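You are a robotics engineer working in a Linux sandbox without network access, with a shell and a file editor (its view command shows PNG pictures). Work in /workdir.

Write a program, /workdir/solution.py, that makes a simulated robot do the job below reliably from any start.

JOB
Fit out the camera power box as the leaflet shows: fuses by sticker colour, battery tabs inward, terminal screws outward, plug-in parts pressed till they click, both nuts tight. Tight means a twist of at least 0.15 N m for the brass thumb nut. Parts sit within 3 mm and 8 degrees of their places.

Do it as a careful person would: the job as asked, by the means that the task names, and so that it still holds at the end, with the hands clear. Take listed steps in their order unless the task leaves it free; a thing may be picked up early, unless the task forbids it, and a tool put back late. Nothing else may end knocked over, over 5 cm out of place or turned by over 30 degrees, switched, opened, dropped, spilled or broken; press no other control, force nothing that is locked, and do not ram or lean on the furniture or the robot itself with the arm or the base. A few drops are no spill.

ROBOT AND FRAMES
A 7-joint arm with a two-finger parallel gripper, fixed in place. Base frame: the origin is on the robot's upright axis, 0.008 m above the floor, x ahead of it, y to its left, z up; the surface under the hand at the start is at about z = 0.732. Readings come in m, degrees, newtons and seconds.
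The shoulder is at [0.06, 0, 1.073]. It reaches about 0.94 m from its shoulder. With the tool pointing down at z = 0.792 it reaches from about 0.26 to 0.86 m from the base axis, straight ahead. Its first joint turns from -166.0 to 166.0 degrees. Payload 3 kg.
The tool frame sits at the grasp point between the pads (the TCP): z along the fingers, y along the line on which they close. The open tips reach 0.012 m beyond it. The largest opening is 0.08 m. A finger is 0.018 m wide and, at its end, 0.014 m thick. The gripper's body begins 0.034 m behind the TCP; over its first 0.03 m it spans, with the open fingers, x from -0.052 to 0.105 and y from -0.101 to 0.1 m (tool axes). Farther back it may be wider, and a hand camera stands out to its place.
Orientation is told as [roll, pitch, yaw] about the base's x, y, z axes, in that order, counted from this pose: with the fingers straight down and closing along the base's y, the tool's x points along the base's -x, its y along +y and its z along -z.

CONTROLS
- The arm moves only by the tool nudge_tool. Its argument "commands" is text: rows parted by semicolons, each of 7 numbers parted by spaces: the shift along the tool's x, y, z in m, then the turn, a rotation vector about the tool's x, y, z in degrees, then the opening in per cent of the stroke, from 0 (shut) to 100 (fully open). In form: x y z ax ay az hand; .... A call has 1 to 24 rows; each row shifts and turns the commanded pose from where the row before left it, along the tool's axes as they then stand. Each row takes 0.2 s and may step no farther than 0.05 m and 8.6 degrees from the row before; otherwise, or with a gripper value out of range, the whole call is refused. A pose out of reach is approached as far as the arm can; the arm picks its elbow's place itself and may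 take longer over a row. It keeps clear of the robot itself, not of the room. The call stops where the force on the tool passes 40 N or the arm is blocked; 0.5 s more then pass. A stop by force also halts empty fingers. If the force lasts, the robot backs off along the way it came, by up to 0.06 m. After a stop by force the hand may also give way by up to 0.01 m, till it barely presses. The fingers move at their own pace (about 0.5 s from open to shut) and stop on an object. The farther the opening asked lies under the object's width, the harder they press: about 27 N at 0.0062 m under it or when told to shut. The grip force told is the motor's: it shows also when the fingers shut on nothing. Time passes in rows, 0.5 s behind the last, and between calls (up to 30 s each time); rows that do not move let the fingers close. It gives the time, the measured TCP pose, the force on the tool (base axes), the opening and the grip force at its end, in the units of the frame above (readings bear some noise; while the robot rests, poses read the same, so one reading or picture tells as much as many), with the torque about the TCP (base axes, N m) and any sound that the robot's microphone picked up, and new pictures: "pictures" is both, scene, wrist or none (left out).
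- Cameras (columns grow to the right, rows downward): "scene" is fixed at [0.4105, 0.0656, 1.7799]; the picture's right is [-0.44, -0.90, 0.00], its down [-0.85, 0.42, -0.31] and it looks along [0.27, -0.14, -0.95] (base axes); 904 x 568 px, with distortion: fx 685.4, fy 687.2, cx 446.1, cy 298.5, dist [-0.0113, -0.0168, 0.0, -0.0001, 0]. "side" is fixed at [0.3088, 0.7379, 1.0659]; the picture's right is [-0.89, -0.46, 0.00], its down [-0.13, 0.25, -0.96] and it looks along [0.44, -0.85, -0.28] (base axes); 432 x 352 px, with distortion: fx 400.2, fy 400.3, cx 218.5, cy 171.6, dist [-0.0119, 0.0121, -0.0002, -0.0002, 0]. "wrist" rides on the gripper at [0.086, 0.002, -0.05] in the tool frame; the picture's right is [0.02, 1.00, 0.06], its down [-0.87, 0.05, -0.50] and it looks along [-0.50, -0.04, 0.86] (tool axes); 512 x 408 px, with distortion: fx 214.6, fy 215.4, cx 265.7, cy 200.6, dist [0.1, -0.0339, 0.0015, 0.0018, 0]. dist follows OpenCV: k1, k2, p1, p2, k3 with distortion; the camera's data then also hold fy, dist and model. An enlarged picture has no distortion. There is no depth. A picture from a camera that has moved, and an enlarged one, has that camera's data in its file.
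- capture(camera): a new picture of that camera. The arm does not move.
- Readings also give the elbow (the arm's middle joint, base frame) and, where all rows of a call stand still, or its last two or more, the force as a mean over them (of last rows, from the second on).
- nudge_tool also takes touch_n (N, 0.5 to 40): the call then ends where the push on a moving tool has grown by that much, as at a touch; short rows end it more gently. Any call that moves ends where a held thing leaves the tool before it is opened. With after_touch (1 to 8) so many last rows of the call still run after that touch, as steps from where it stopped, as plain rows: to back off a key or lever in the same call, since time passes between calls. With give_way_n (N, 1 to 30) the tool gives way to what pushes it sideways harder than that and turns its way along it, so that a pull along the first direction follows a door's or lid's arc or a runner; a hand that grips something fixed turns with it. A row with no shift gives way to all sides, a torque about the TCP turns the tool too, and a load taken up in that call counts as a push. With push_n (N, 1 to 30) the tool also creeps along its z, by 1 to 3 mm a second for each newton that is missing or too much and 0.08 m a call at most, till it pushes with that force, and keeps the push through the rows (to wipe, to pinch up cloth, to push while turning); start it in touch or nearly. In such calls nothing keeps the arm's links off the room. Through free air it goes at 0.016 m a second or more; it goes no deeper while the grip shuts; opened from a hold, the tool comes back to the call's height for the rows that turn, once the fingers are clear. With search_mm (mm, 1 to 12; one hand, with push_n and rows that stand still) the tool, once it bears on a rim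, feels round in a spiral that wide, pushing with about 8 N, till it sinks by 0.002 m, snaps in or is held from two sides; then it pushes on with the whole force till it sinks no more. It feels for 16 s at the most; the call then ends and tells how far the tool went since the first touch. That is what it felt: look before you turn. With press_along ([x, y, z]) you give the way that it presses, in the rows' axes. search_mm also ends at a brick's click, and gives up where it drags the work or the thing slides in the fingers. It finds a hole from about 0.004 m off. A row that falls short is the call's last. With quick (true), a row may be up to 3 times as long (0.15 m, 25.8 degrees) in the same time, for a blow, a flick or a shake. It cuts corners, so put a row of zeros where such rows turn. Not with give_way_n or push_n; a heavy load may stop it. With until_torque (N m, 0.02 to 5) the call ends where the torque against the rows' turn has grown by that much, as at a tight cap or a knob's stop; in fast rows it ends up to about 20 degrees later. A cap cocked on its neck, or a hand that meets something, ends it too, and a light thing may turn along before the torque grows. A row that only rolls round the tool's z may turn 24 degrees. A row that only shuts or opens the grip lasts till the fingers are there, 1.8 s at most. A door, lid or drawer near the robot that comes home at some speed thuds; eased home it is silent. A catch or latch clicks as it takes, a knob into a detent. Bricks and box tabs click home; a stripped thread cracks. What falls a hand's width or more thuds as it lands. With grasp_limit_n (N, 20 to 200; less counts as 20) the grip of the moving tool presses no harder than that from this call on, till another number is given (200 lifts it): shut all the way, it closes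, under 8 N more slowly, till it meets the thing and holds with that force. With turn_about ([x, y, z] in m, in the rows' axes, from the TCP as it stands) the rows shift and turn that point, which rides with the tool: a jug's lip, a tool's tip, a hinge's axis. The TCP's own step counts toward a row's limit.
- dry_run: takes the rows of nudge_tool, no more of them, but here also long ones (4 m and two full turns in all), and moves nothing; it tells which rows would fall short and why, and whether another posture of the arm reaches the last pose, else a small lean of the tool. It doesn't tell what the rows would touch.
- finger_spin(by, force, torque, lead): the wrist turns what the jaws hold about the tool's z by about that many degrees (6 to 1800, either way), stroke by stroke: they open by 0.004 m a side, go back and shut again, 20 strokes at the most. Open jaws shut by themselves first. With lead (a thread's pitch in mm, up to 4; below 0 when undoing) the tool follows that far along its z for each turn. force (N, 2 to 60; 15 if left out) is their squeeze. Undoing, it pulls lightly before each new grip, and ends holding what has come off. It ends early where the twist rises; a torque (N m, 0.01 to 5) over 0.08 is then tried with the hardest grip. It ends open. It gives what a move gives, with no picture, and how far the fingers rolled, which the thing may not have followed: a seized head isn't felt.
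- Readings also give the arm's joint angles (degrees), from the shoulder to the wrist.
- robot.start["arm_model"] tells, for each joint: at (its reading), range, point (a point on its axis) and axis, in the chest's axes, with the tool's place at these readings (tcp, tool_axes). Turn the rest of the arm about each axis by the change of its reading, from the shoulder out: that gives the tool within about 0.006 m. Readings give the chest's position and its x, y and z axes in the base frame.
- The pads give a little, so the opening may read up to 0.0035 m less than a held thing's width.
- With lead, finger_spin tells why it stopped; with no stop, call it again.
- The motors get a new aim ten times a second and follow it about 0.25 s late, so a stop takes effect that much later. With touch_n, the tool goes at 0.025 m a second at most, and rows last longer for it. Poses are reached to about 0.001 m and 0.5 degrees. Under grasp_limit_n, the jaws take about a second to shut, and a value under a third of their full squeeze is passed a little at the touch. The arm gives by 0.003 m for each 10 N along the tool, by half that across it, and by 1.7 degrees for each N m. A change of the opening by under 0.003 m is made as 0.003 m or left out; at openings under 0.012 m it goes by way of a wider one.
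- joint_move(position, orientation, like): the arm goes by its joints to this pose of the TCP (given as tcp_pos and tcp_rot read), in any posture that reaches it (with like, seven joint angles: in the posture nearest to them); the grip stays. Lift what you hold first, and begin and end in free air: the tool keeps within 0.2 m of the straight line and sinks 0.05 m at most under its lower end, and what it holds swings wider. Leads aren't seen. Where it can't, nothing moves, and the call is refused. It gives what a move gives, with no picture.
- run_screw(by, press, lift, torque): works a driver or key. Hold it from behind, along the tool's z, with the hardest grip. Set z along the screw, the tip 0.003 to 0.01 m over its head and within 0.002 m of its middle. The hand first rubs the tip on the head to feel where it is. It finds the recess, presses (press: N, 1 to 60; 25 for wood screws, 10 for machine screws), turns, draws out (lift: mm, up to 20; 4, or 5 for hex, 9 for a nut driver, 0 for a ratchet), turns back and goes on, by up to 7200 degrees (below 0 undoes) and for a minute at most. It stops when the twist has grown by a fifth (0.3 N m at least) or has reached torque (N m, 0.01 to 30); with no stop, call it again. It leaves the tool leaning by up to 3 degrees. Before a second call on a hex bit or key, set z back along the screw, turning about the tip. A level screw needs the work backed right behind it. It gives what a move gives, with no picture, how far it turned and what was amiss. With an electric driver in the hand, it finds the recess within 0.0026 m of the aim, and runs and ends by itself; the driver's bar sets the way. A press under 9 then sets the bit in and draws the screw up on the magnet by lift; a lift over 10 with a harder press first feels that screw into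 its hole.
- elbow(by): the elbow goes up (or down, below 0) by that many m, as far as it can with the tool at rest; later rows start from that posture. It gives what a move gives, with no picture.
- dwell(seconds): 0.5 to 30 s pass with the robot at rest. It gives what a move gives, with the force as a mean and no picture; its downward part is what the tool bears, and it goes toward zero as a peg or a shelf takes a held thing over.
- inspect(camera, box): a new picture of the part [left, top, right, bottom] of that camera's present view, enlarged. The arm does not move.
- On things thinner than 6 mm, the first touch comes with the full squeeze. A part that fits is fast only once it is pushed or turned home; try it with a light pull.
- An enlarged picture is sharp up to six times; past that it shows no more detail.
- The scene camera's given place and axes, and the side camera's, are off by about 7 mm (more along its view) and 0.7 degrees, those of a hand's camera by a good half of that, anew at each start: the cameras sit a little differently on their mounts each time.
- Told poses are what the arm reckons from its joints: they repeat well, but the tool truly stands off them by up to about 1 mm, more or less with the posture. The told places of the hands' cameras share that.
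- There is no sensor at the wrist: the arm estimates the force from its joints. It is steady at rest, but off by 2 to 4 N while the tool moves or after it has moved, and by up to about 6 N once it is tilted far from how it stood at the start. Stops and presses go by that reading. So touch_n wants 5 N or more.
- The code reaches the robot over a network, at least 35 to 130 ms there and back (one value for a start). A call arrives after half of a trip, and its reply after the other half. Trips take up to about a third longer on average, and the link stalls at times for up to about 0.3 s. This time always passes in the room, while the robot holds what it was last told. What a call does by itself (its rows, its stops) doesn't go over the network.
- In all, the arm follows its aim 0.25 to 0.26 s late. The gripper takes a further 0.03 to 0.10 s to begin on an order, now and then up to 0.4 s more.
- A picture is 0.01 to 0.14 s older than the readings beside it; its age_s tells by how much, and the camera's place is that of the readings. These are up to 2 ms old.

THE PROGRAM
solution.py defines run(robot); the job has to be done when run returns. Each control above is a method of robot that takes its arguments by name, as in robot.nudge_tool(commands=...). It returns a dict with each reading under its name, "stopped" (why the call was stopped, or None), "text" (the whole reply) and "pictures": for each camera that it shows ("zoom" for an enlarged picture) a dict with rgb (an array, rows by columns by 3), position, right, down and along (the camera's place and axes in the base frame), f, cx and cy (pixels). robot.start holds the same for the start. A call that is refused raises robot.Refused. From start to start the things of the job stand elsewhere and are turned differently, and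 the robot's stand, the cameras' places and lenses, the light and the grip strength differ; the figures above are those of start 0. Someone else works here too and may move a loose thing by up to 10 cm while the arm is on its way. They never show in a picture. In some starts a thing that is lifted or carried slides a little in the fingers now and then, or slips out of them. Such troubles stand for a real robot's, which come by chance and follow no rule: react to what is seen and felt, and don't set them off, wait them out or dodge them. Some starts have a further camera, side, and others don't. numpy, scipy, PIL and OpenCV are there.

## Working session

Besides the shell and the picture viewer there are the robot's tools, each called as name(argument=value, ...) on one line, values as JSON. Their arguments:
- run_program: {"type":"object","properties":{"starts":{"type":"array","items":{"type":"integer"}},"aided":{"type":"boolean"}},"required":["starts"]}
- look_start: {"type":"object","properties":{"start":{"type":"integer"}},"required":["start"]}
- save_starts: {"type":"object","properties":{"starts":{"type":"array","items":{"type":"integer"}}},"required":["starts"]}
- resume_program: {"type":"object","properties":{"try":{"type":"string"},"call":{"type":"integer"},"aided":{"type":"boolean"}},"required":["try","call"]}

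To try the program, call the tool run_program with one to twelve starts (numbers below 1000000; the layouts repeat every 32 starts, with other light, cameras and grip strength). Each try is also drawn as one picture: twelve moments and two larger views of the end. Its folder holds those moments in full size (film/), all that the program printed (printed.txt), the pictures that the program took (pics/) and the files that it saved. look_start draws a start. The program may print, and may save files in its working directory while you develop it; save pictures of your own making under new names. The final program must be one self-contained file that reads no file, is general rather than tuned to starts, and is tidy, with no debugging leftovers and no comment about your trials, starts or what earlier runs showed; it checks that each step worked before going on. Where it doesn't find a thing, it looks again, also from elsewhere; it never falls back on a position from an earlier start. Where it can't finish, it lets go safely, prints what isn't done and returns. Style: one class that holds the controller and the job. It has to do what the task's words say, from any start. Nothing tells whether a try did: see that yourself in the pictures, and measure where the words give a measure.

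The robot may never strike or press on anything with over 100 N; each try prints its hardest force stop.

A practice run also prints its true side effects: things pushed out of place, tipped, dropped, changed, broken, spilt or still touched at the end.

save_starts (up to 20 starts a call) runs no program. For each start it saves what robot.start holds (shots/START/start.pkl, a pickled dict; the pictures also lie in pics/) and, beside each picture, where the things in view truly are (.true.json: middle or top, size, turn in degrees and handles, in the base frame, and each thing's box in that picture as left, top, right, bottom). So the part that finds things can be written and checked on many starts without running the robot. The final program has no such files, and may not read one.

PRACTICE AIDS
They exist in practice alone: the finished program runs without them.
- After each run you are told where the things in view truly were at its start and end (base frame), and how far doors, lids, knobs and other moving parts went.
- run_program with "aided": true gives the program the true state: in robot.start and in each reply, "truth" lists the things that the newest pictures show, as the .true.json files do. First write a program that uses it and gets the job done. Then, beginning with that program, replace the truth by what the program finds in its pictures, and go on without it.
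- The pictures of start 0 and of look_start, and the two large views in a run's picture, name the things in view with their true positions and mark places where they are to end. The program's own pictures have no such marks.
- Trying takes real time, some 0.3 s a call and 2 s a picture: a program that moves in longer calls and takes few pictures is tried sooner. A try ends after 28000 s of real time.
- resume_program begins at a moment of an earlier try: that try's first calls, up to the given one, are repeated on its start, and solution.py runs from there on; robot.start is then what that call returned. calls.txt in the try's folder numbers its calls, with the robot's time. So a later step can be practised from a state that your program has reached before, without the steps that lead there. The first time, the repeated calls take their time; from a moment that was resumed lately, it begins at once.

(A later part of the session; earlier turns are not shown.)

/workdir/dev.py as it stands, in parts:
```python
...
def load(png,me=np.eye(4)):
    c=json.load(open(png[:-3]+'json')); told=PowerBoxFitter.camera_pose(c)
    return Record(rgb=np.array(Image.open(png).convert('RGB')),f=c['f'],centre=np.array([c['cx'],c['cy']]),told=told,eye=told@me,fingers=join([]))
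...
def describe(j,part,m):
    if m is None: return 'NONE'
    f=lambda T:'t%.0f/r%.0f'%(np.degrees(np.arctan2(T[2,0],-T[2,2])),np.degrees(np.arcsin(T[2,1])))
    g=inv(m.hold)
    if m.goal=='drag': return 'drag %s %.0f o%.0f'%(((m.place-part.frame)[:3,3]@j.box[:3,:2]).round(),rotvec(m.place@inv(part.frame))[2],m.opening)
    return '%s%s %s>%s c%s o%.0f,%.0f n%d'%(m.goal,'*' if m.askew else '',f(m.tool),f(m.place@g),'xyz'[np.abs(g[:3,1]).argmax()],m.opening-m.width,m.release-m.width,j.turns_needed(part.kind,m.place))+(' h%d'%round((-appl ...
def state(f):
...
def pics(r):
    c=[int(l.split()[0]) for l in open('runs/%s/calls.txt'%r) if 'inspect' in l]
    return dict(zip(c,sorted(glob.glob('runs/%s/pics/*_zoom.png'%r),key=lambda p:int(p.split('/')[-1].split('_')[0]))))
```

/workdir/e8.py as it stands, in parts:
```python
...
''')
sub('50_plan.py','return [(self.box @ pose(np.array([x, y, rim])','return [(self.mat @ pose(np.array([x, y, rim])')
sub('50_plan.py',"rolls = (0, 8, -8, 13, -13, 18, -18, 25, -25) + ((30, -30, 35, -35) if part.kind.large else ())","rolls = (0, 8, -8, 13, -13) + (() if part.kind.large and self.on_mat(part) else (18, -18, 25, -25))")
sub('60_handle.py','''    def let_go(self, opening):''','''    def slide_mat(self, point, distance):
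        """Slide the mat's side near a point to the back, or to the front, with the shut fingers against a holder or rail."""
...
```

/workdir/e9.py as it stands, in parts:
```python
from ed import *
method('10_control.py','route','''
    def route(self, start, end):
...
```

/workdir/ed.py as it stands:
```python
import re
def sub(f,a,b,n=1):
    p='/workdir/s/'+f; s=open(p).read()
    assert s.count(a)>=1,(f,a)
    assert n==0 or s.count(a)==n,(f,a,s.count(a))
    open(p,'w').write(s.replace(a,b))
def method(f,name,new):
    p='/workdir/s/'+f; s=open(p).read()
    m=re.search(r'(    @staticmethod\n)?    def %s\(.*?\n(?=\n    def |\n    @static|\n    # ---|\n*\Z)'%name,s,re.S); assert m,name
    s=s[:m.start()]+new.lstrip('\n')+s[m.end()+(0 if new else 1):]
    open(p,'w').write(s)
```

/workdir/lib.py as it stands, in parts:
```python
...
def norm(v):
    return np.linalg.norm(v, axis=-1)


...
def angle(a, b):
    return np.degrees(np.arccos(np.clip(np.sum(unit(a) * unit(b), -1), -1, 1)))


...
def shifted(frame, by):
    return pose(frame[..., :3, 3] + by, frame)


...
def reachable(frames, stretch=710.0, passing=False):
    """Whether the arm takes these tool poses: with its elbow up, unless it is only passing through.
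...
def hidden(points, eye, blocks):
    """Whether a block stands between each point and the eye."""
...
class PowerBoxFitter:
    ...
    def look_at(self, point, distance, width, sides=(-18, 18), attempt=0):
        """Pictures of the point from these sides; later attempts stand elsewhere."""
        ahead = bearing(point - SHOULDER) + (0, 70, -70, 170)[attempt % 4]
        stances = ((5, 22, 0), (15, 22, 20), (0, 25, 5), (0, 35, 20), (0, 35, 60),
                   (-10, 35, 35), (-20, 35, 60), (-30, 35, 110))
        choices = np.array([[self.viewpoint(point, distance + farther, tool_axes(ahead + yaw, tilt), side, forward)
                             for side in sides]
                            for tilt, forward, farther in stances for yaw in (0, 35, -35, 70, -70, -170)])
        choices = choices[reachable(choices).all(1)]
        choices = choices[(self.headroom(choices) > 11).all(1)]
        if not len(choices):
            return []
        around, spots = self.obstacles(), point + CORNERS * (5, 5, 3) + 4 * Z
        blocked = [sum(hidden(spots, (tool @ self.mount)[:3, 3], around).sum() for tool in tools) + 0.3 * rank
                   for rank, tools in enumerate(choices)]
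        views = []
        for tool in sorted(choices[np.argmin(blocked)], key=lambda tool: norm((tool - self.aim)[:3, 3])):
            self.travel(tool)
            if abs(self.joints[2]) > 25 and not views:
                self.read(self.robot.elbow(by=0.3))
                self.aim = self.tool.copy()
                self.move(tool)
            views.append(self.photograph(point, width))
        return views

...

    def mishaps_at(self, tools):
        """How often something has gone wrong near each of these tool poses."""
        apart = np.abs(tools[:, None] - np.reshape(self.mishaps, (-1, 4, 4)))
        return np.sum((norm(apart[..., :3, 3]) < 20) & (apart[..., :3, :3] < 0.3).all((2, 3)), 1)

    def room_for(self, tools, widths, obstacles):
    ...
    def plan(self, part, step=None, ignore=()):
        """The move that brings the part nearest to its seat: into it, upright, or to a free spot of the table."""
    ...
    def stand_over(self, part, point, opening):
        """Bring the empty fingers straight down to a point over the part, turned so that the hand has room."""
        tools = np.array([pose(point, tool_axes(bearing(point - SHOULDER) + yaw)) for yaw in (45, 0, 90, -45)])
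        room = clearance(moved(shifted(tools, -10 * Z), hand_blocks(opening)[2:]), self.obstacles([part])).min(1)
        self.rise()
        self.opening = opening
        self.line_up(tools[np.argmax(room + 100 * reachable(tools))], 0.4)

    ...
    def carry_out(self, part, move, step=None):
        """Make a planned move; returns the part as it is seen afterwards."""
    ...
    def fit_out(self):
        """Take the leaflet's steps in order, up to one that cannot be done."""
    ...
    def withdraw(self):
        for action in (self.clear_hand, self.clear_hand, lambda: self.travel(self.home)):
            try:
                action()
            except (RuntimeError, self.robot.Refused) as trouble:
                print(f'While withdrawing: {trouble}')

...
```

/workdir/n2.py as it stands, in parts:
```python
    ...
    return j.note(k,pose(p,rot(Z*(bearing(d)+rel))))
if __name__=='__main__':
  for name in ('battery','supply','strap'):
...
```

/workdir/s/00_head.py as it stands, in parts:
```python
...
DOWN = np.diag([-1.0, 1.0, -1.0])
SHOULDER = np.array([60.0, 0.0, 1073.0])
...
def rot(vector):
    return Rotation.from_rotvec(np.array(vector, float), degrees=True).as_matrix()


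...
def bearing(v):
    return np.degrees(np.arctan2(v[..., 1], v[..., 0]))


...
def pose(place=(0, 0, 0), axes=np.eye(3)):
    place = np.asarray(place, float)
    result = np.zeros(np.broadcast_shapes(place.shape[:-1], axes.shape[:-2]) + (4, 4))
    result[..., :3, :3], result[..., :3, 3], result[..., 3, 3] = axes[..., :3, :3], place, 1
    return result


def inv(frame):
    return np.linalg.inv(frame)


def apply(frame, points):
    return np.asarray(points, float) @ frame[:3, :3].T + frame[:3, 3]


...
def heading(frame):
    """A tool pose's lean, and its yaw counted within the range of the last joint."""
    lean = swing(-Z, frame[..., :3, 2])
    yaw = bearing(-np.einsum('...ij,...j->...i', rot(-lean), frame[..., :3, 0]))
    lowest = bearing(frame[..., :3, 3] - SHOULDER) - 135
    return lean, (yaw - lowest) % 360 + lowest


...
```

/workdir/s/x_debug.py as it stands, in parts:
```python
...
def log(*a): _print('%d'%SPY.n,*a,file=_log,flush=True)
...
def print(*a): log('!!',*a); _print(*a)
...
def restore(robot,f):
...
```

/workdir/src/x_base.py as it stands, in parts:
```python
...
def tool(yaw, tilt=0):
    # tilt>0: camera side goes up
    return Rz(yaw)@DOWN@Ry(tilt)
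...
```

View /workdir/t.png

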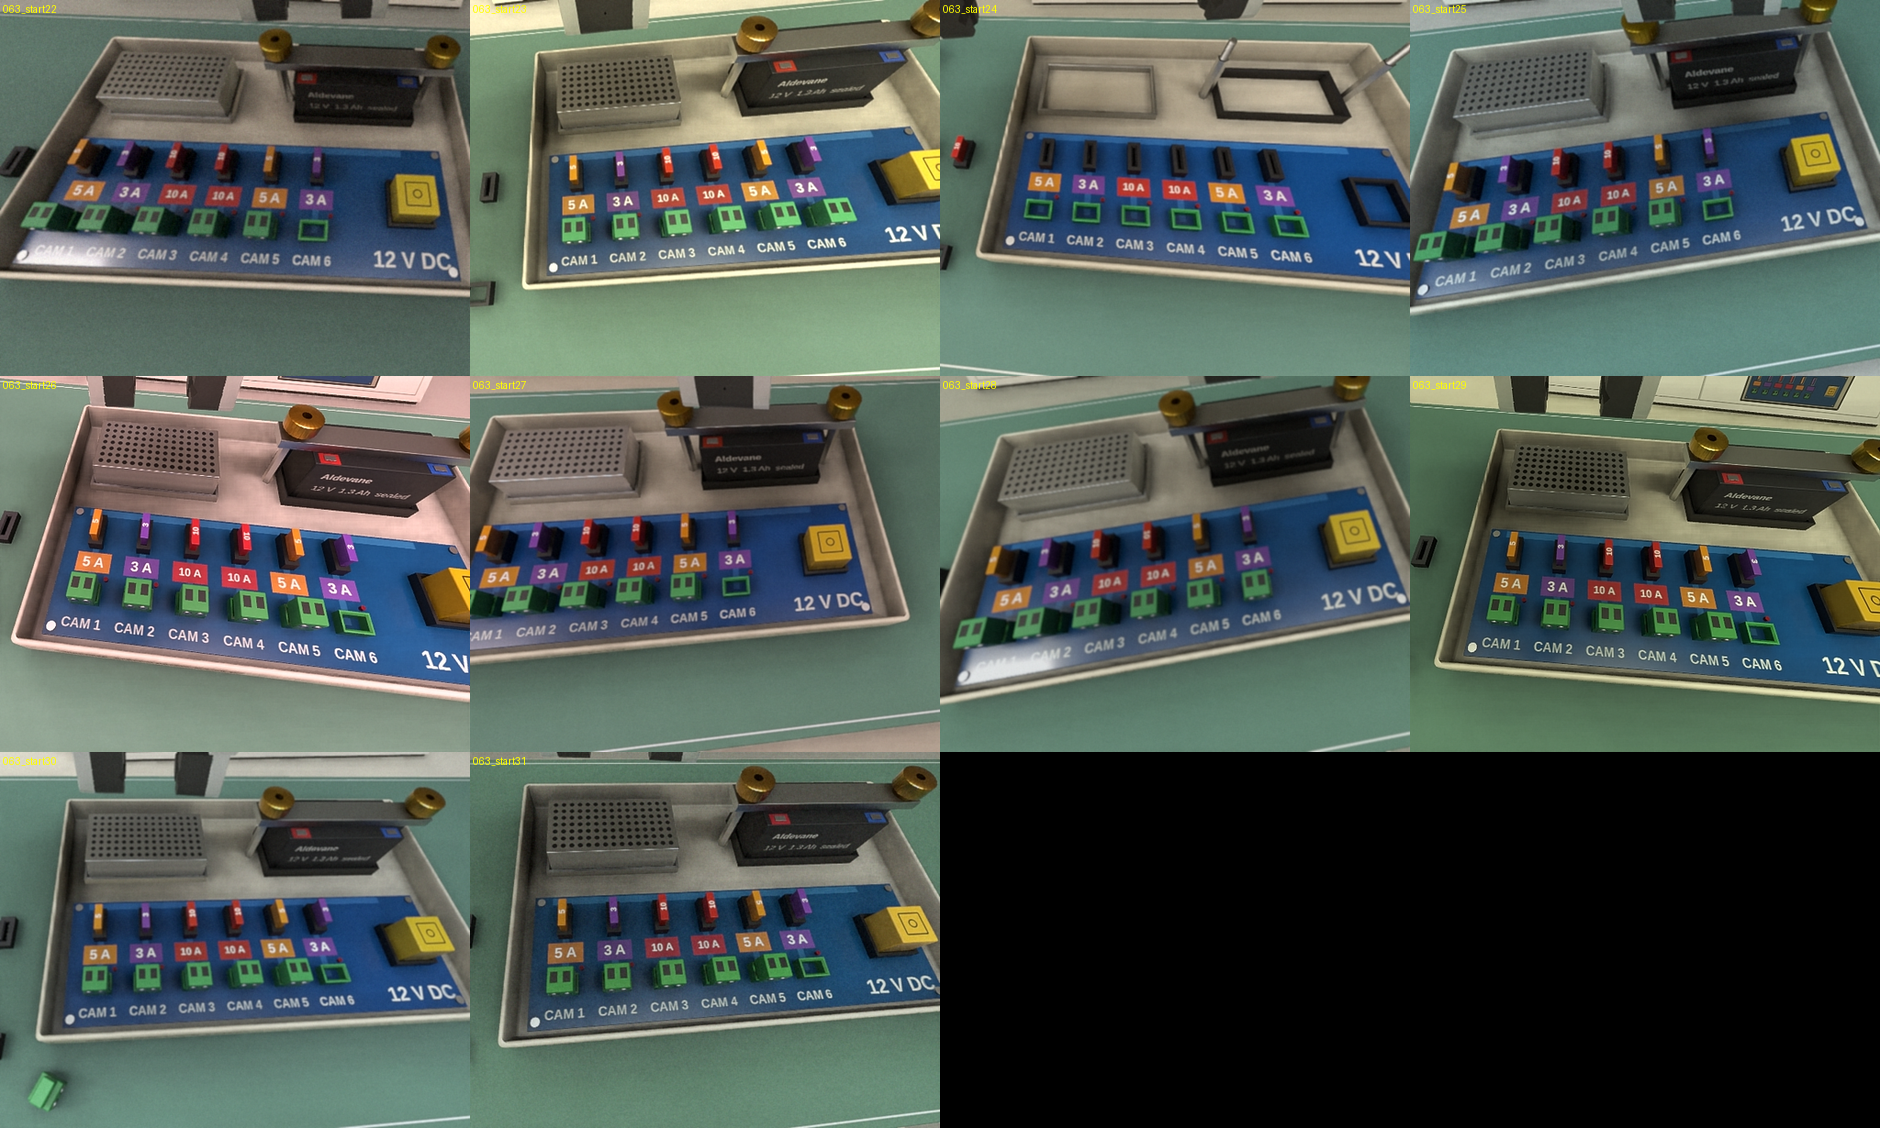

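run_program(starts=[24])

```text
start 24: the program ran to its end; ended at 2542 s after 1167 calls; force stops 2, the hardest at 50 N; side effects: none; picture: runs/064_start24/film.png
truly, at the start (base frame, m): stand-by battery middle [0.824, 0.287, 0.773], turned 53.0 degrees; battery strap middle [0.697, 0.256, 0.76], turned -51.0 degrees; orange fuse middle [0.352, 0.701, 0.759], turned -51.0 degrees; terminal block middle [0.254, 0.633, 0.756], turned -172.0 degrees; purple fuse middle [0.372, 0.795, 0.751], turned 8.0 degrees; terminal block middle [0.193, 0.735, 0.746], turned -71.0 degrees; red fuse middle [0.396, 0.647, 0.759], turned -51.0 degrees; terminal block middle [0.223, 0.744, 0.746], turned -76.0 degrees; red fuse middle [0.418, 0.62, 0.759], turned -51.0 degrees; terminal block middle [0.261, 0.547, 0.746], turned -6.0 degrees; orange fuse middle [0.374, 0.674, 0.759], turned -51.0 degrees; terminal block middle [0.277, 0.589, 0.756], turned 144.0 degrees; purple fuse middle [0.328, 0.749, 0.751], turned -131.0 degrees; terminal block middle [0.317, 0.591, 0.756], turned -15.0 degrees; relay middle [0.585, 0.241, 0.762], turned -28.0 degrees; supply module middle [0.426, 0.775, 0.763], turned 105.0 degrees
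truly, at the end (base frame, m): stand-by battery middle [0.631, 0.463, 0.777], turned -51.0 degrees; battery strap middle [0.63, 0.464, 0.804], turned -51.0 degrees; orange fuse middle [0.541, 0.465, 0.774], turned -51.0 degrees; terminal block middle [0.449, 0.513, 0.773], turned -51.0 degrees; purple fuse middle [0.481, 0.54, 0.774], turned -51.0 degrees; terminal block middle [0.529, 0.414, 0.773], turned -51.0 degrees; red fuse middle [0.501, 0.515, 0.774], turned -52.0 degrees; terminal block middle [0.509, 0.439, 0.773], turned -51.0 degrees; red fuse middle [0.521, 0.49, 0.774], turned -51.0 degrees; terminal block middle [0.489, 0.464, 0.773], turned -51.0 degrees; orange fuse middle [0.461, 0.564, 0.774], turned -51.0 degrees; terminal block middle [0.469, 0.489, 0.773], turned -51.0 degrees; purple fuse middle [0.561, 0.44, 0.774], turned -52.0 degrees; terminal block middle [0.429, 0.538, 0.773], turned -50.0 degrees; relay middle [0.584, 0.378, 0.775], turned -51.0 degrees; supply module middle [0.537, 0.581, 0.766], turned -51.0 degrees
Trying again: the hand met something on its way down
Trying again: the nut did not go in
Trying again: the fuse did not go into the holder
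The power box is fitted out.
```

```bash
cd /workdir && grep -n -B8 -A12 -m1 '!!' runs/064_start24/log.txt | cut -c1-210; grep -n -E "joint_move|elbow" runs/063_start24/calls.txt | head -12 | tr '\n' ';'; echo; cat > q6.py <<'E'
from dev import *
j,D=state(sorted(glob.glob('runs/064_start24/*_state.pkl'))[0])
p=pics('063_start24'); L=[l.split() for l in open('runs/063_start24/calls.txt')]
jm=[int(l[0]) for l in L if 'joint_move' in l]
for l in L:
    c=int(l[0])
    if jm[0]-22<c<=jm[1]:
        if c in p:
            v=load(p[c]); T=v.told@inv(j.mount); print(c,'PIC',T[:3,3].round(),(apply(inv(j.box),T[:3,3])/j.scale).round(),[np.round(h) for h in heading(T)],round(v.f))
        elif 'nudge' not in l[3]: print(l)
E
python q6.py; grep -n "def reachable" -A32 s/00_head.py
```

```text
29-172   study [388. 132.  15.] battery 0.67 up [-0.0, -0.0, 1.0]
30-172 search end, missing []
31-176   BOX [0.08, 0.08] -0.01 0.80
32-183   study [-282.  133.    0.] supply 0.71 up [0.0, -0.0, 1.0] moved [0.2 0.1 0. ] 0
33-183 MOVE supply [-282.  133.    1.] table t35/r-0>t35/r-0 cy o8,8 [-330. -270.   -9.] t=301
34-184     >> out of reach, approached as far as the arm can: row 11 (row 11: joint 2, 7 at its end (1 is at the shoulder); short by 0.004 m and 2.0 degrees)
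35-185     >> out of reach, approached as far as the arm can: row 5 (row 5: joint 2, 7 at its end (1 is at the shoulder); short by 0.005 m and 0.0 degrees)
36-185   gap 56.0 for 47.3 short [-1.2 -4.6 39.2] [ 1.2 -0.2  0.5]
37:185 !! Trying again: the hand met something on its way down
38-192   BOX [0.03, -0.08] -0.01 0.79
39-192 search
40-201   study [-282.  133.    1.] supply 0.00 
41-205   study [-228.   93.   -9.] supply 0.74 up [0.0, 0.0, 1.0]
42-218 search end, missing []
43-222   BOX [-0.26, 0.15] 0.01 0.79
44-227   study [-225.   89.    1.] supply 0.74 up [0.0, 0.0, 1.0] moved [ 0.2 -0.1 -0.1] 0
45-227 MOVE supply [-225.   89.    1.] seat t-8/r0>t-8/r0 cy o8,4 [-48.  95.   4.] t=378
46-240     >> the tool went since the first touch: [-0.0002, -0.0001, -0.0057]
47-240     >> heard: snap
48-240     >> stopped in row 4: it sank and bears again, or is held from two sides; the commanded pose is now the measured one
49-240   plug_in True True calls 8 [-1.1  0.1  0.5] [0.9 3.6 0.7]
32:32 48.0 s elbow;38:38 54.9 s elbow;61:61 90.3 s elbow;73:73 108.7 s elbow;106:106 164.9 s elbow;129:129 202.6 s elbow;143:143 227.3 s elbow;152:152 241.9 s elbow;177:177 293.7 s joint_move;186:186 310.6 s elbow;201:201 332.8 s elbow;216:216 363.9 s joint_move;
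156 PIC [608. 598. 900.] [-14. 165. 148.] [array([13., -7.,  0.]), np.float64(243.0)] 479
159 PIC [736. 305. 998.] [314.  74. 252.] [array([-2.,  5.,  0.]), np.float64(25.0)] 314
162 PIC [761. 328. 902.] [312. 111. 150.] [array([ 2., -4.,  0.]), np.float64(211.0)] 442
164 PIC [823. 221. 902.] [442.  90. 149.] [array([ 2., -4.,  0.]), np.float64(211.0)] 436
166 PIC [580. 444. 907.] [ 94.  38. 155.] [array([-3.,  3.,  0.]), np.float64(47.0)] 316
168 PIC [480. 538. 907.] [-51.  19. 154.] [array([-4.,  4.,  0.]), np.float64(47.0)] 312
171 PIC [472. 708. 901.] [-197.  127.  148.] [array([15., -4.,  0.]), np.float64(255.0)] 481
173 PIC [341. 744. 901.] [-314.   43.  148.] [array([14., -4.,  0.]), np.float64(255.0)] 483
['177', '293.7', 's', 'joint_move']
179 PIC [578. 444. 906.] [ 93.  37. 154.] [array([-4.,  4.,  0.]), np.float64(47.0)] 317
181 PIC [480. 538. 906.] [-51.  19. 154.] [array([-4.,  3.,  0.]), np.float64(47.0)] 311
183 PIC [392. 689. 995.] [-234.   48.  248.] [array([-0.,  0.,  0.]), np.float64(65.0)] 323
['186', '310.6', 's', 'elbow']
188 PIC [342. 744. 900.] [-314.   44.  147.] [array([14., -4.,  0.]), np.float64(255.0)] 484
190 PIC [473. 708. 900.] [-196.  128.  148.] [array([14., -4.,  0.]), np.float64(255.0)] 480
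193 PIC [258. 601. 999.] [-252. -122.  253.] [array([-5.,  2.,  0.]), np.float64(72.0)] 315
195 PIC [ 535.  477. 1000.] [ 37.  24. 253.] [array([-4.,  4.,  0.]), np.float64(46.0)] 316
197 PIC [390. 360. 998.] [  36. -176.  252.] [array([-3.,  3.,  0.]), np.float64(48.0)] 314
199 PIC [734. 303. 999.] [314.  71. 253.] [array([-2.,  5.,  0.]), np.float64(25.0)] 317
['201', '332.8', 's', 'elbow']
203 PIC [605. 211. 998.] [304. -98. 252.] [array([-2.,  4.,  0.]), np.float64(22.0)] 314
205 PIC [579. 444. 905.] [ 94.  37. 153.] [array([-4.,  4.,  0.]), np.float64(47.0)] 316
207 PIC [480. 536. 906.] [-49.  18. 154.] [array([-4.,  3.,  0.]), np.float64(47.0)] 312
210 PIC [473. 708. 899.] [-196.  128.  147.] [array([14., -4.,  0.]), np.float64(255.0)] 480
212 PIC [342. 744. 900.] [-314.   44.  147.] [array([14., -4.,  0.]), np.float64(255.0)] 485
['216', '363.9', 's', 'joint_move']
122:def reachable(frames, stretch=710.0, passing=False):
123-    """Whether the arm takes these tool poses: with its elbow up, unless it is only passing through.
124-
125-    stretch is how far the wrist may be from the shoulder.
126-    """
127-    along = frames[..., :3, 2]
128-    flange = frames[..., :3, 3] - 207 * along - SHOULDER
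129-    outward = forearm = unit(flange * (1, 1, 0))
130-    upright = angle(along, -Z) < 7
131-    for _ in range(4):
132-        leading = np.where(upright[..., None], outward, forearm)
133-        offset = unit(leading - along * np.sum(leading * along, -1)[..., None])
134-        wrist = flange - 88 * offset
135-        span = norm(wrist)
136-        bend = np.arccos(np.clip((span ** 2 + 392.8 ** 2 - 326.6 ** 2) / (2 * span * 392.8), -1, 1))
137-        slope = (np.arcsin(wrist[..., 2] / span) - bend - np.radians(12.1))[..., None]
138-        forearm = unit(wrist * (1, 1, 0)) * np.cos(slope) + Z * np.sin(slope)
139-    last_joint = bearing(-np.einsum('...ji,...j->...i', frames[..., :3, :3], offset))
140-    in_range = np.abs((last_joint + 135) % 360 - 180) < 155
141-    bent = (angle(forearm, along) > np.where(span > 680, 7, 18)) & (np.sum(offset * outward, -1) > 0.1)
142-    return (span < stretch) & (passing | (norm(wrist[..., :2]) > 170) & in_range & (upright | bent))
143-
144-
145-def cheapest_way(cost, final, start):
146-    """The cells on the cheapest way through a 3-D grid, given the cost of entering each cell and of ending there."""
147-    steps = np.array(list(itertools.product((-1, 0, 1), repeat=3)))
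148-    total = final
149-    for _ in range(max(cost.shape)):
150-        total = np.minimum(total, ndimage.grey_erosion(total + cost, structure=-norm(steps).reshape(3, 3, 3)))
151-    way = [start]
152-    while total[way[-1]] < final[way[-1]]:
153-        cells = np.clip(way[-1] + steps, 0, np.array(cost.shape) - 1)
154-        way.append(tuple(cells[np.argmin((total + cost)[tuple(cells.T)] + norm(steps))]))
```

```bash
cd /workdir && grep -n "def tool_axes" -A32 s/00_head.py; cat > s/x_t.py <<'E'
def run(robot):
    import glob
    j=restore(robot,sorted(glob.glob('/workdir/runs/064_start24/*_state.pkl'))[0]); j.aim=j.tool.copy(); j.opening=j.gap
    f0=j.follow
    def fl(path,**k):
        for i in range(0,len(path),2):
            r=f0(path[i:i+2],**k); log(j.tool[:3,3].round(),heading(j.tool)[0].round(),heading(j.tool)[1].round(),j.joints)
            if r: return r
    part=[p for p in j.parts if p.kind.name=='supply'][0]
    log(j.joints); m=j.plan(part,j.steps[0]); log(m.goal,m.tool[:3,3],heading(m.tool)); j.follow=fl
    try: j.carry_out(part,m,j.steps[0])
    except RuntimeError as e: log(e)
    log(robot.start['arm_model'] if 'arm_model' in robot.start else '')
E
./mk s/x_t.py
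```

```text
95:def tool_axes(yaw, tilt=0.0, roll=0.0):
96-    """Fingers down, camera toward -x at yaw 0; a positive tilt raises the camera."""
97-    return rot(Z * yaw) @ DOWN @ rot(Y * tilt) @ rot(X * roll)
98-
99-
100-def heading(frame):
101-    """A tool pose's lean, and its yaw counted within the range of the last joint."""
102-    lean = swing(-Z, frame[..., :3, 2])
103-    yaw = bearing(-np.einsum('...ij,...j->...i', rot(-lean), frame[..., :3, 0]))
104-    lowest = bearing(frame[..., :3, 3] - SHOULDER) - 135
105-    return lean, (yaw - lowest) % 360 + lowest
106-
107-
108-def between(start, end, step=45.0, turn=8.0):
109-    """Tool poses on the straight way from start to end."""
110-    (lean0, yaw0), (lean1, yaw1) = heading(start), heading(end)
111-    shift = end[:3, 3] - start[:3, 3]
112-    turning = np.hypot(yaw1 - yaw0, 1.3 * norm(lean1 - lean0))
113-    count = int(np.ceil(max(1, norm(shift) / step, turning / turn)))
114-    while True:
115-        t = np.linspace(0, 1, count + 1)[:, None]
116-        axes = rot(lean0 + t * (lean1 - lean0)) @ rot(Z * (yaw0 + t * (yaw1 - yaw0))) @ DOWN
117-        if norm(rotvec(inv(axes[:-1]) @ axes[1:])).max() < 1.05 * turn:
118-            return pose(start[:3, 3] + t * shift, axes)[1:]
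119-        count += 1
120-
121-
122-def reachable(frames, stretch=710.0, passing=False):
123-    """Whether the arm takes these tool poses: with its elbow up, unless it is only passing through.
124-
125-    stretch is how far the wrist may be from the shoulder.
126-    """
127-    along = frames[..., :3, 2]
1928 solution.py
```

resume_program(try="063_start24", call=173)

```text
start 24: the program ran to its end; ended at 286 s after 6 calls; force stops 0; side effects: none; picture: runs/065_start24/film.png
truly, at the start (base frame, m): stand-by battery middle [0.824, 0.287, 0.773], turned 53.0 degrees; battery strap middle [0.697, 0.256, 0.76], turned -51.0 degrees; orange fuse middle [0.352, 0.701, 0.759], turned -51.0 degrees; terminal block middle [0.254, 0.633, 0.756], turned -172.0 degrees; purple fuse middle [0.372, 0.795, 0.751], turned 8.0 degrees; terminal block middle [0.193, 0.735, 0.746], turned -71.0 degrees; red fuse middle [0.396, 0.647, 0.759], turned -51.0 degrees; terminal block middle [0.223, 0.744, 0.746], turned -76.0 degrees; red fuse middle [0.418, 0.62, 0.759], turned -51.0 degrees; terminal block middle [0.261, 0.547, 0.746], turned -6.0 degrees; orange fuse middle [0.374, 0.674, 0.759], turned -51.0 degrees; terminal block middle [0.277, 0.589, 0.756], turned 144.0 degrees; purple fuse middle [0.328, 0.749, 0.751], turned -131.0 degrees; terminal block middle [0.317, 0.591, 0.756], turned -15.0 degrees; relay middle [0.585, 0.241, 0.762], turned -28.0 degrees; supply module middle [0.426, 0.775, 0.763], turned 105.0 degrees
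truly, at the end (base frame, m): stand-by battery middle [0.824, 0.287, 0.773], turned 53.0 degrees; battery strap middle [0.697, 0.256, 0.76], turned -51.0 degrees; orange fuse middle [0.352, 0.701, 0.759], turned -51.0 degrees; terminal block middle [0.254, 0.633, 0.756], turned -172.0 degrees; purple fuse middle [0.372, 0.795, 0.751], turned 8.0 degrees; terminal block middle [0.193, 0.735, 0.746], turned -71.0 degrees; red fuse middle [0.396, 0.647, 0.759], turned -51.0 degrees; terminal block middle [0.223, 0.744, 0.746], turned -76.0 degrees; terminal block middle [0.261, 0.547, 0.746], turned -6.0 degrees; orange fuse middle [0.374, 0.674, 0.759], turned -51.0 degrees; terminal block middle [0.277, 0.589, 0.756], turned 144.0 degrees; purple fuse middle [0.328, 0.749, 0.751], turned -131.0 degrees; terminal block middle [0.317, 0.591, 0.756], turned -15.0 degrees; relay middle [0.585, 0.241, 0.762], turned -28.0 degrees; supply module middle [0.426, 0.775, 0.763], turned 105.0 degrees; brass thumb nut middle [0.652, 0.204, 0.756], turned 129.0 degrees
```

```bash
cd /workdir && ./mk; head -40 runs/065_start24/log.txt | cut -c1-220; python -c "
import pickle; m=pickle.load(open('shots/0/start.pkl','rb'))['arm_model']; print(m)"
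```

```text
1915 solution.py
172 [52.9, 51.3, 22.9, 73.9, -22.3, 44.3, -175.2]
172 table [426.4 772.9 771.8] (array([33.9,  8.9, -0. ]), np.float64(284.69465505052284))
172 MOVE supply [-282.  133.    0.] table t35/r-0>t35/r0 cy o8,8 [-330. -270.   -9.] t=0
173 [342. 744. 876.] [14. -4.  0.] 255.0 [53.2, 53.5, 22.4, 73.7, -23.1, 42.3, -174.7]
174 [341. 744. 827.] [14. -4.  0.] 255.0 [53.9, 58.4, 21.3, 72.3, -24.6, 38.8, -174.1]
175 [354. 749. 828.] [18. -2.  0.] 260.0 [50.6, 60.4, 24.7, 71.0, -24.0, 36.7, -182.1]
176 [384. 758. 827.] [24.  2. -0.] 270.0 [44.7, 65.7, 31.6, 66.9, -23.4, 33.5, -198.3]
177 [413. 768. 826.] [31.  6. -0.] 279.0 [35.0, 78.4, 51.0, 58.8, -40.0, 36.3, -208.6]
178     >> out of reach, approached as far as the arm can: row 1 (row 1: joint 7 at its end (1 is at the shoulder); short by 0.004 m and 2.0 degrees)
178 [422. 773. 827.] [33.  8. -0.] 284.0 [29.5, 95.0, 79.0, 52.7, -70.7, 47.1, -209.1]
178   gap 56.0 for 47.3 short [-2.7 -3.7 54.9] [ 2.2 -0.5  0.3]
178 a move was stopped at the limits of the joints
178 {'at': [24.3, -38.37, 0.79, 156.46, 0.58, 61.91, 24.65], 'range': [[-164.0, 164.0], [-99.0, 99.0], [-164.0, 164.0], [6.0, 174.0], [-164.0, 164.0], [-33.0, 179.0], [-209.0, 119.0]], 'point': [[0.06, 0.0, 0.0], [0.06, 
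{'at': [9.15, -28.66, 0.52, 150.11, 0.3, 58.59, 9.45], 'range': [[-164.0, 164.0], [-99.0, 99.0], [-164.0, 164.0], [6.0, 174.0], [-164.0, 164.0], [-33.0, 179.0], [-209.0, 119.0]], 'point': [[0.06, 0.0, 0.0], [0.06, 0.0, 0.0], [-0.0896, -0.0241, 0.2773], [-0.0183, -0.0119, 0.3169], [0.3473, 0.0494, 0.1869], [0.3473, 0.0494, 0.1869], [0.434, 0.0639, 0.0798]], 'axis': [[0.0, 0.0, 1.0], [-0.159, 0.9873, 0.0], [-0.4735, -0.0763, 0.8775], [-0.1668, 0.986, -0.0043], [0.8415, 0.1401, -0.5217], [-0.1642, 0.9864, 0.0001], [-0.0006, 0.0, -1.0]], 'slides': [False, False, False, False, False, False, False], 'tcp': [0.4339, 0.0639, -0.0202], 'tool_axes': [[-1.0, 0.0, 0.0006], [0.0, 1.0, 0.0], [-0.0006, 0.0, -1.0]]}
```

```bash
cd /workdir && python - <<'E'
from ed import *
method('50_plan.py','mishaps_at','''    def mishaps_at(self, tools):
        """How often something has gone wrong near each of these tool poses, or on the way down to it."""
        apart = np.abs(tools[:, None] - np.reshape(self.mishaps, (-1, 4, 4)))
        return np.sum((norm(apart[..., :2, 3]) < 20) & (apart[..., :3, :3] < 0.3).all((2, 3)), 1)
''')
sub('10_control.py','''        blocked = [sum(hidden(spots, (tool @ self.mount)[:3, 3], around).sum() for tool in tools) + 0.3 * rank
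                   for rank, tools in enumerate(choices)]
''','''        blocked = [sum(hidden(spots, (tool @ self.mount)[:3, 3], around).sum() for tool in tools)
                   + 0.3 * rank + 3 * self.mishaps_at(tools).sum() for rank, tools in enumerate(choices)]
''')
sub('60_handle.py','room + 100 * reachable(tools))], 0.4)','room + 100 * reachable(tools) - 5 * self.mishaps_at(tools))], 0.4)')
E
cat > q7.py <<'E'
from dev import *
import lib,inspect
src=inspect.getsource(lib.reachable).replace('def reachable','def detail').replace('return (span < stretch)','return span,(last_joint+135)%360-135,angle(forearm,along),np.sum(offset*outward,-1)\n    (span<0)')
exec(src)
if __name__=='__main__':
    j,D=state(sorted(glob.glob('runs/064_start24/*_state.pkl'))[0])
    part=[p for p in j.parts if p.kind.name=='supply'][0]
    for k in range(6):
        m=j.plan(part,j.steps[0]); print(describe(j,part,m))
        if not m: break
        print('   ',heading(m.tool),np.round(detail(m.tool),1),np.round(detail(shifted(m.tool,55*Z)),1))
        j.mishaps.append(shifted(m.tool,55*Z))
E
python q7.py; grep -h "out of reach" runs/04[389]*/log.txt runs/059*/log.txt | cut -c1-170 | head -20
```

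```text
table t35/r-0>t35/r0 cy o8,8 n0
    (array([33.86,  8.88, -0.  ]), np.float64(284.69465505052284)) [ 709.3 -108.5   36.8    0.9] [ 699.5 -109.4   37.5    0.9]
table t-36/r0>t-36/r0 cy o8,8 n0
    (array([34.82,  9.13, -0.  ]), np.float64(104.69465505052285)) [708.6  73.4  36.2   0.8] [698.6  72.3  36.8   0.9]
table t-24/r0>t-24/r0 cy o8,8 n0
    (array([23.21,  6.09, -0.  ]), np.float64(104.69465505052298)) [706.5  59.4  42.    0.9] [698.2  58.5  43.5   0.9]
table t35/r-0>t35/r0 cy o5,8 n0
    (array([33.86,  8.88, -0.  ]), np.float64(284.69465505052284)) [ 709.3 -108.5   36.8    0.9] [ 699.5 -109.4   37.5    0.9]
table t-36/r0>t-36/r0 cy o5,8 n0
    (array([34.82,  9.13, -0.  ]), np.float64(104.69465505052285)) [708.6  73.4  36.2   0.8] [698.6  72.3  36.8   0.9]
table t35/r-0>t35/r0 cy o8,8 n0
    (array([33.86,  8.88, -0.  ]), np.float64(284.69465505052284)) [ 695.3 -102.    33.8    0.8] [ 685.  -104.2   35.1    0.8]
```

```bash
cd /workdir && python - <<'E'
from ed import *
sub('00_head.py','''    last_joint = bearing(-np.einsum('...ji,...j->...i', frames[..., :3, :3], offset))
    in_range = np.abs((last_joint + 135) % 360 - 180) < 155
''','''    yaw = heading(frames)[1] - bearing(frames[..., :3, 3] - SHOULDER)
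    last_joint = yaw + (bearing(-np.einsum('...ji,...j->...i', frames[..., :3, :3], offset)) - yaw + 180) % 360 - 180
    in_range = np.abs(last_joint - 45) < 155
''')
E
time python q7.py; python m1.py 12 supply:left fuse:left terminal:left nut:table 2>&1 | cut -c1-170
```

```text
table t-36/r0>t-36/r0 cy o8,8 n0
    (array([34.82,  9.13, -0.  ]), np.float64(104.69465505052285)) [708.6  73.4  36.2   0.8] [698.6  72.3  36.8   0.9]
table t-24/r0>t-24/r0 cy o8,8 n0
    (array([23.21,  6.09, -0.  ]), np.float64(104.69465505052298)) [706.5  59.4  42.    0.9] [698.2  58.5  43.5   0.9]
table t-36/r0>t-36/r0 cy o5,8 n0
    (array([34.82,  9.13, -0.  ]), np.float64(104.69465505052285)) [708.6  73.4  36.2   0.8] [698.6  72.3  36.8   0.9]
table t-24/r0>t-24/r0 cy o5,8 n0
    (array([23.21,  6.09, -0.  ]), np.float64(104.69465505052298)) [706.5  59.4  42.    0.9] [698.2  58.5  43.5   0.9]
table* t-26/r0>t-26/r0 cy o8,8 n0
    (array([25.58, -4.65,  0.  ]), np.float64(79.69465505052304)) [705.2  25.5  30.7   0.9] [695.5  25.   32.    0.9]
table* t28/r-0>t28/r-0 cy o8,8 n0
    (array([26.58, -8.79,  0.  ]), np.float64(251.69465505052307)) [699.6 193.5  24.9   0.9] [689.2 193.1  26.5   0.9]
supply:left [1.   2.25 0.   0.  ] 11s
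fuse:left [1.   2.67 0.08 0.08] 21s
terminal:left [1.   2.67 0.08 0.08] 24s
nut:table [1.   2.67 0.08 0.  ] 21s
real	0m6.655s
user	0m6.422s
sys	0m0.289s
```

```bash
cd /workdir && cat > s/x_t.py <<'E'
def run(robot):
    import glob
    j=restore(robot,sorted(glob.glob('/workdir/runs/064_start24/*_state.pkl'))[0]); j.aim=j.tool.copy(); j.opening=j.gap
    j.groups=j.groups[:1]; j.fit_out(); j.withdraw()
E
./mk s/x_t.py
```

```text
1920 solution.py
```

resume_program(try="063_start24", call=173)

```text
start 24: the program crashed; ended at 279 s after 0 calls; force stops 0; side effects: none; picture: runs/066_start24/film.png
truly, at the start (base frame, m): stand-by battery middle [0.824, 0.287, 0.773], turned 53.0 degrees; battery strap middle [0.697, 0.256, 0.76], turned -51.0 degrees; orange fuse middle [0.352, 0.701, 0.759], turned -51.0 degrees; terminal block middle [0.254, 0.633, 0.756], turned -172.0 degrees; purple fuse middle [0.372, 0.795, 0.751], turned 8.0 degrees; terminal block middle [0.193, 0.735, 0.746], turned -71.0 degrees; red fuse middle [0.396, 0.647, 0.759], turned -51.0 degrees; terminal block middle [0.223, 0.744, 0.746], turned -76.0 degrees; red fuse middle [0.418, 0.62, 0.759], turned -51.0 degrees; terminal block middle [0.261, 0.547, 0.746], turned -6.0 degrees; orange fuse middle [0.374, 0.674, 0.759], turned -51.0 degrees; terminal block middle [0.277, 0.589, 0.756], turned 144.0 degrees; purple fuse middle [0.328, 0.749, 0.751], turned -131.0 degrees; terminal block middle [0.317, 0.591, 0.756], turned -15.0 degrees; relay middle [0.585, 0.241, 0.762], turned -28.0 degrees; supply module middle [0.426, 0.775, 0.763], turned 105.0 degrees
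truly, at the end (base frame, m): stand-by battery middle [0.824, 0.287, 0.773], turned 53.0 degrees; battery strap middle [0.697, 0.256, 0.76], turned -51.0 degrees; orange fuse middle [0.352, 0.701, 0.759], turned -51.0 degrees; terminal block middle [0.254, 0.633, 0.756], turned -172.0 degrees; purple fuse middle [0.372, 0.795, 0.751], turned 8.0 degrees; terminal block middle [0.193, 0.735, 0.746], turned -71.0 degrees; red fuse middle [0.396, 0.647, 0.759], turned -51.0 degrees; terminal block middle [0.223, 0.744, 0.746], turned -76.0 degrees; red fuse middle [0.418, 0.62, 0.759], turned -51.0 degrees; terminal block middle [0.261, 0.547, 0.746], turned -6.0 degrees; orange fuse middle [0.374, 0.674, 0.759], turned -51.0 degrees; terminal block middle [0.277, 0.589, 0.756], turned 144.0 degrees; purple fuse middle [0.328, 0.749, 0.751], turned -131.0 degrees; terminal block middle [0.317, 0.591, 0.756], turned -15.0 degrees; relay middle [0.585, 0.241, 0.762], turned -28.0 degrees; supply module middle [0.426, 0.775, 0.763], turned 105.0 degrees
Traceback (most recent call last):
  File "solution.py", line 1920, in run
    j.groups=j.groups[:1]; j.fit_out(); j.withdraw()
                           ~~~~~~~~~^^
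  File "solution.py", line 1788, in fit_out
    if not self.persist(lambda: self.advance(steps), lambda: all(step.done for step in steps), tries):
           ~~~~~~~~~~~~^^^^^^^^^^^^^^^^^^^^^^^^^^^^^^^^^^^^^^^^^^^^^^^^^^^^^^^^^^^^^^^^^^^^^^^^^^^^^^
  File "solution.py", line 1770, in persist
    action()
    ~~~~~~^^
  File "solution.py", line 1788, in <lambda>
    if not self.persist(lambda: self.advance(steps), lambda: all(step.done for step in steps), tries):
                                ~~~~~~~~~~~~^^^^^^^
  File "solution.py", line 1871, in advance
    j.dump('state'); super().advance(steps)
                     ~~~~~~~~~~~~~~~^^^^^^^
  File "solution.py", line 1707, in advance
    self.track_box()
    ~~~~~~~~~~~~~~^^
  File "solution.py", line 884, in track_box
    views = self.look_at(self.in_box(20, 0, 0), 0.65 * width, width, attempt=attempt)
  File "solution.py", line 739, in look_at
    choices = choices[reachable(choices).all(1)]
                      ~~~~~~~~~^^^^^^^^^
  File "solution.py", line 139, in reachable
    yaw = heading(frames)[1] - bearing(frames[..., :3, 3] - SHOULDER)
          ~~~~~~~^^^^^^^^
  File "solution.py", line 103, in heading
    yaw = bearing(-np.einsum('...ij,...j->...i', rot(-lean), frame[..., :3, 0]))
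                                                 ~~~^^^^^^^
  File "solution.py", line 41, in rot
    return Rotation.from_rotvec(np.array(vector, float), degrees=True).as_matrix()
           ~~~~~~~~~~~~~~~~~~~~^^^^^^^^^^^^^^^^^^^^^^^^^^^^^^^^^^^^^^^
  File "scipy/spatial/transform/_rotation.pyx", line 1280, in scipy.spatial.transform._rotation.Rotation.from_rotvec
ValueError: Expected `rot_vec` to have shape (3,) or (N, 3), got (48, 2, 3)
```

```bash
cd /workdir && ./mk; grep -E "MOVE|!!|DONE|reach" runs/066_start24/log.txt | cut -c1-170; grep -B3 -A12 "nut did not go in" runs/064_start24/log.txt | cut -c1-150
```

```text
1916 solution.py
321   study [447. -48.  -3.] nut 0.70 up [0.0, 0.0, 1.0] moved [-0.1  0.2 -0.1] 14
321 MOVE nut [447. -48.  -3.] seat t-0/r0>t0/r-0 cy o8,8 [51. 95. 60.] t=562
352   feel_in False calls 26 [-0.3 -1.6  6. ] [4.5 2.  0. ]
352 !! Trying again: the nut did not go in
360   BOX [0.05, -0.22] 0.01 0.80
360 search
374 search end, missing []
378   BOX [0.01, 0.06] -0.01 0.81
382   study [341. -63.  -3.] nut 0.77 up [-0.0, 0.0, 1.0] moved [ 0.2  0.  -0.1] 8
382 MOVE nut [341. -63.  -3.] seat t-0/r0>t-0/r-0 cx o8,8 [51. 95. 60.] t=656
391   feel_in True calls 4 [-0.3  0.2  0.7] [ 0.3  1.6 -0.1]
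394     spin 600 ['600.0'] []
396     spin 600 ['600.0'] []
398     spin 600 ['600.0'] []
406   study [51. 95. 60.] nut 0.69 up [-0.0, -0.0, 1.0] moved [-0.  -0.2  2.4] 4
411   BOX [-0.05, -0.24] 0.02 0.80
```

```bash
cd /workdir && python - <<'E'
from ed import *
sub('00_head.py','''    return Rotation.from_rotvec(np.array(vector, float), degrees=True).as_matrix()
''','''    vector = np.array(vector, float)
    return Rotation.from_rotvec(vector.reshape(-1, 3), degrees=True).as_matrix().reshape(*vector.shape, 3)
''')
E
python - <<'E'
from dev import *
print(rot(Z).shape, rot(np.zeros((0,3))).shape, reachable(np.zeros((0,4,4))).shape, reachable(np.zeros((0,2,4,4))).shape, reachable(pose((500,0,800),DOWN)))
E
./mk s/x_t.py
```

```text
(3, 3) (0, 3, 3) (0,) (0, 2) True
1921 solution.py
```

resume_program(try="063_start24", call=173)

```text
start 24: the program ran to its end; ended at 376 s after 43 calls; force stops 0; side effects: none; picture: runs/067_start24/film.png
truly, at the start (base frame, m): stand-by battery middle [0.824, 0.287, 0.773], turned 53.0 degrees; battery strap middle [0.697, 0.256, 0.76], turned -51.0 degrees; orange fuse middle [0.352, 0.701, 0.759], turned -51.0 degrees; terminal block middle [0.254, 0.633, 0.756], turned -172.0 degrees; purple fuse middle [0.372, 0.795, 0.751], turned 8.0 degrees; terminal block middle [0.193, 0.735, 0.746], turned -71.0 degrees; red fuse middle [0.396, 0.647, 0.759], turned -51.0 degrees; terminal block middle [0.223, 0.744, 0.746], turned -76.0 degrees; red fuse middle [0.418, 0.62, 0.759], turned -51.0 degrees; terminal block middle [0.261, 0.547, 0.746], turned -6.0 degrees; orange fuse middle [0.374, 0.674, 0.759], turned -51.0 degrees; terminal block middle [0.277, 0.589, 0.756], turned 144.0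 degrees; purple fuse middle [0.328, 0.749, 0.751], turned -131.0 degrees; terminal block middle [0.317, 0.591, 0.756], turned -15.0 degrees; relay middle [0.585, 0.241, 0.762], turned -28.0 degrees; supply module middle [0.426, 0.775, 0.763], turned 105.0 degrees
truly, at the end (base frame, m): stand-by battery middle [0.824, 0.287, 0.773], turned 53.0 degrees; battery strap middle [0.697, 0.256, 0.76], turned -51.0 degrees; orange fuse middle [0.352, 0.701, 0.759], turned -51.0 degrees; terminal block middle [0.254, 0.633, 0.756], turned -172.0 degrees; purple fuse middle [0.372, 0.795, 0.751], turned 8.0 degrees; terminal block middle [0.193, 0.735, 0.746], turned -71.0 degrees; red fuse middle [0.396, 0.647, 0.759], turned -51.0 degrees; terminal block middle [0.223, 0.744, 0.746], turned -76.0 degrees; red fuse middle [0.418, 0.62, 0.759], turned -51.0 degrees; terminal block middle [0.261, 0.547, 0.746], turned -6.0 degrees; orange fuse middle [0.374, 0.674, 0.759], turned -51.0 degrees; terminal block middle [0.277, 0.589, 0.756], turned 144.0 degrees; purple fuse middle [0.328, 0.749, 0.751], turned -131.0 degrees; terminal block middle [0.317, 0.591, 0.756], turned -15.0 degrees; relay middle [0.585, 0.241, 0.762], turned -28.0 degrees; supply module middle [0.536, 0.582, 0.767], turned 129.0 degrees
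```

```bash
cd /workdir && ./mk; grep -E "MOVE|!!|DONE|reach" runs/067_start24/log.txt | cut -c1-170
```

```text
1917 solution.py
182 MOVE supply [-282.  134.    1.] table t-36/r0>t-36/r0 cy o8,8 [-330. -270.   -9.] t=298
196 MOVE supply [-333. -271.  -10.] seat t0/r-0>t0/r0 cy o8,4 [-48.  95.   4.] t=331
213   DONE supply [ 0.2 -0.7 -0.1] 0.4
```

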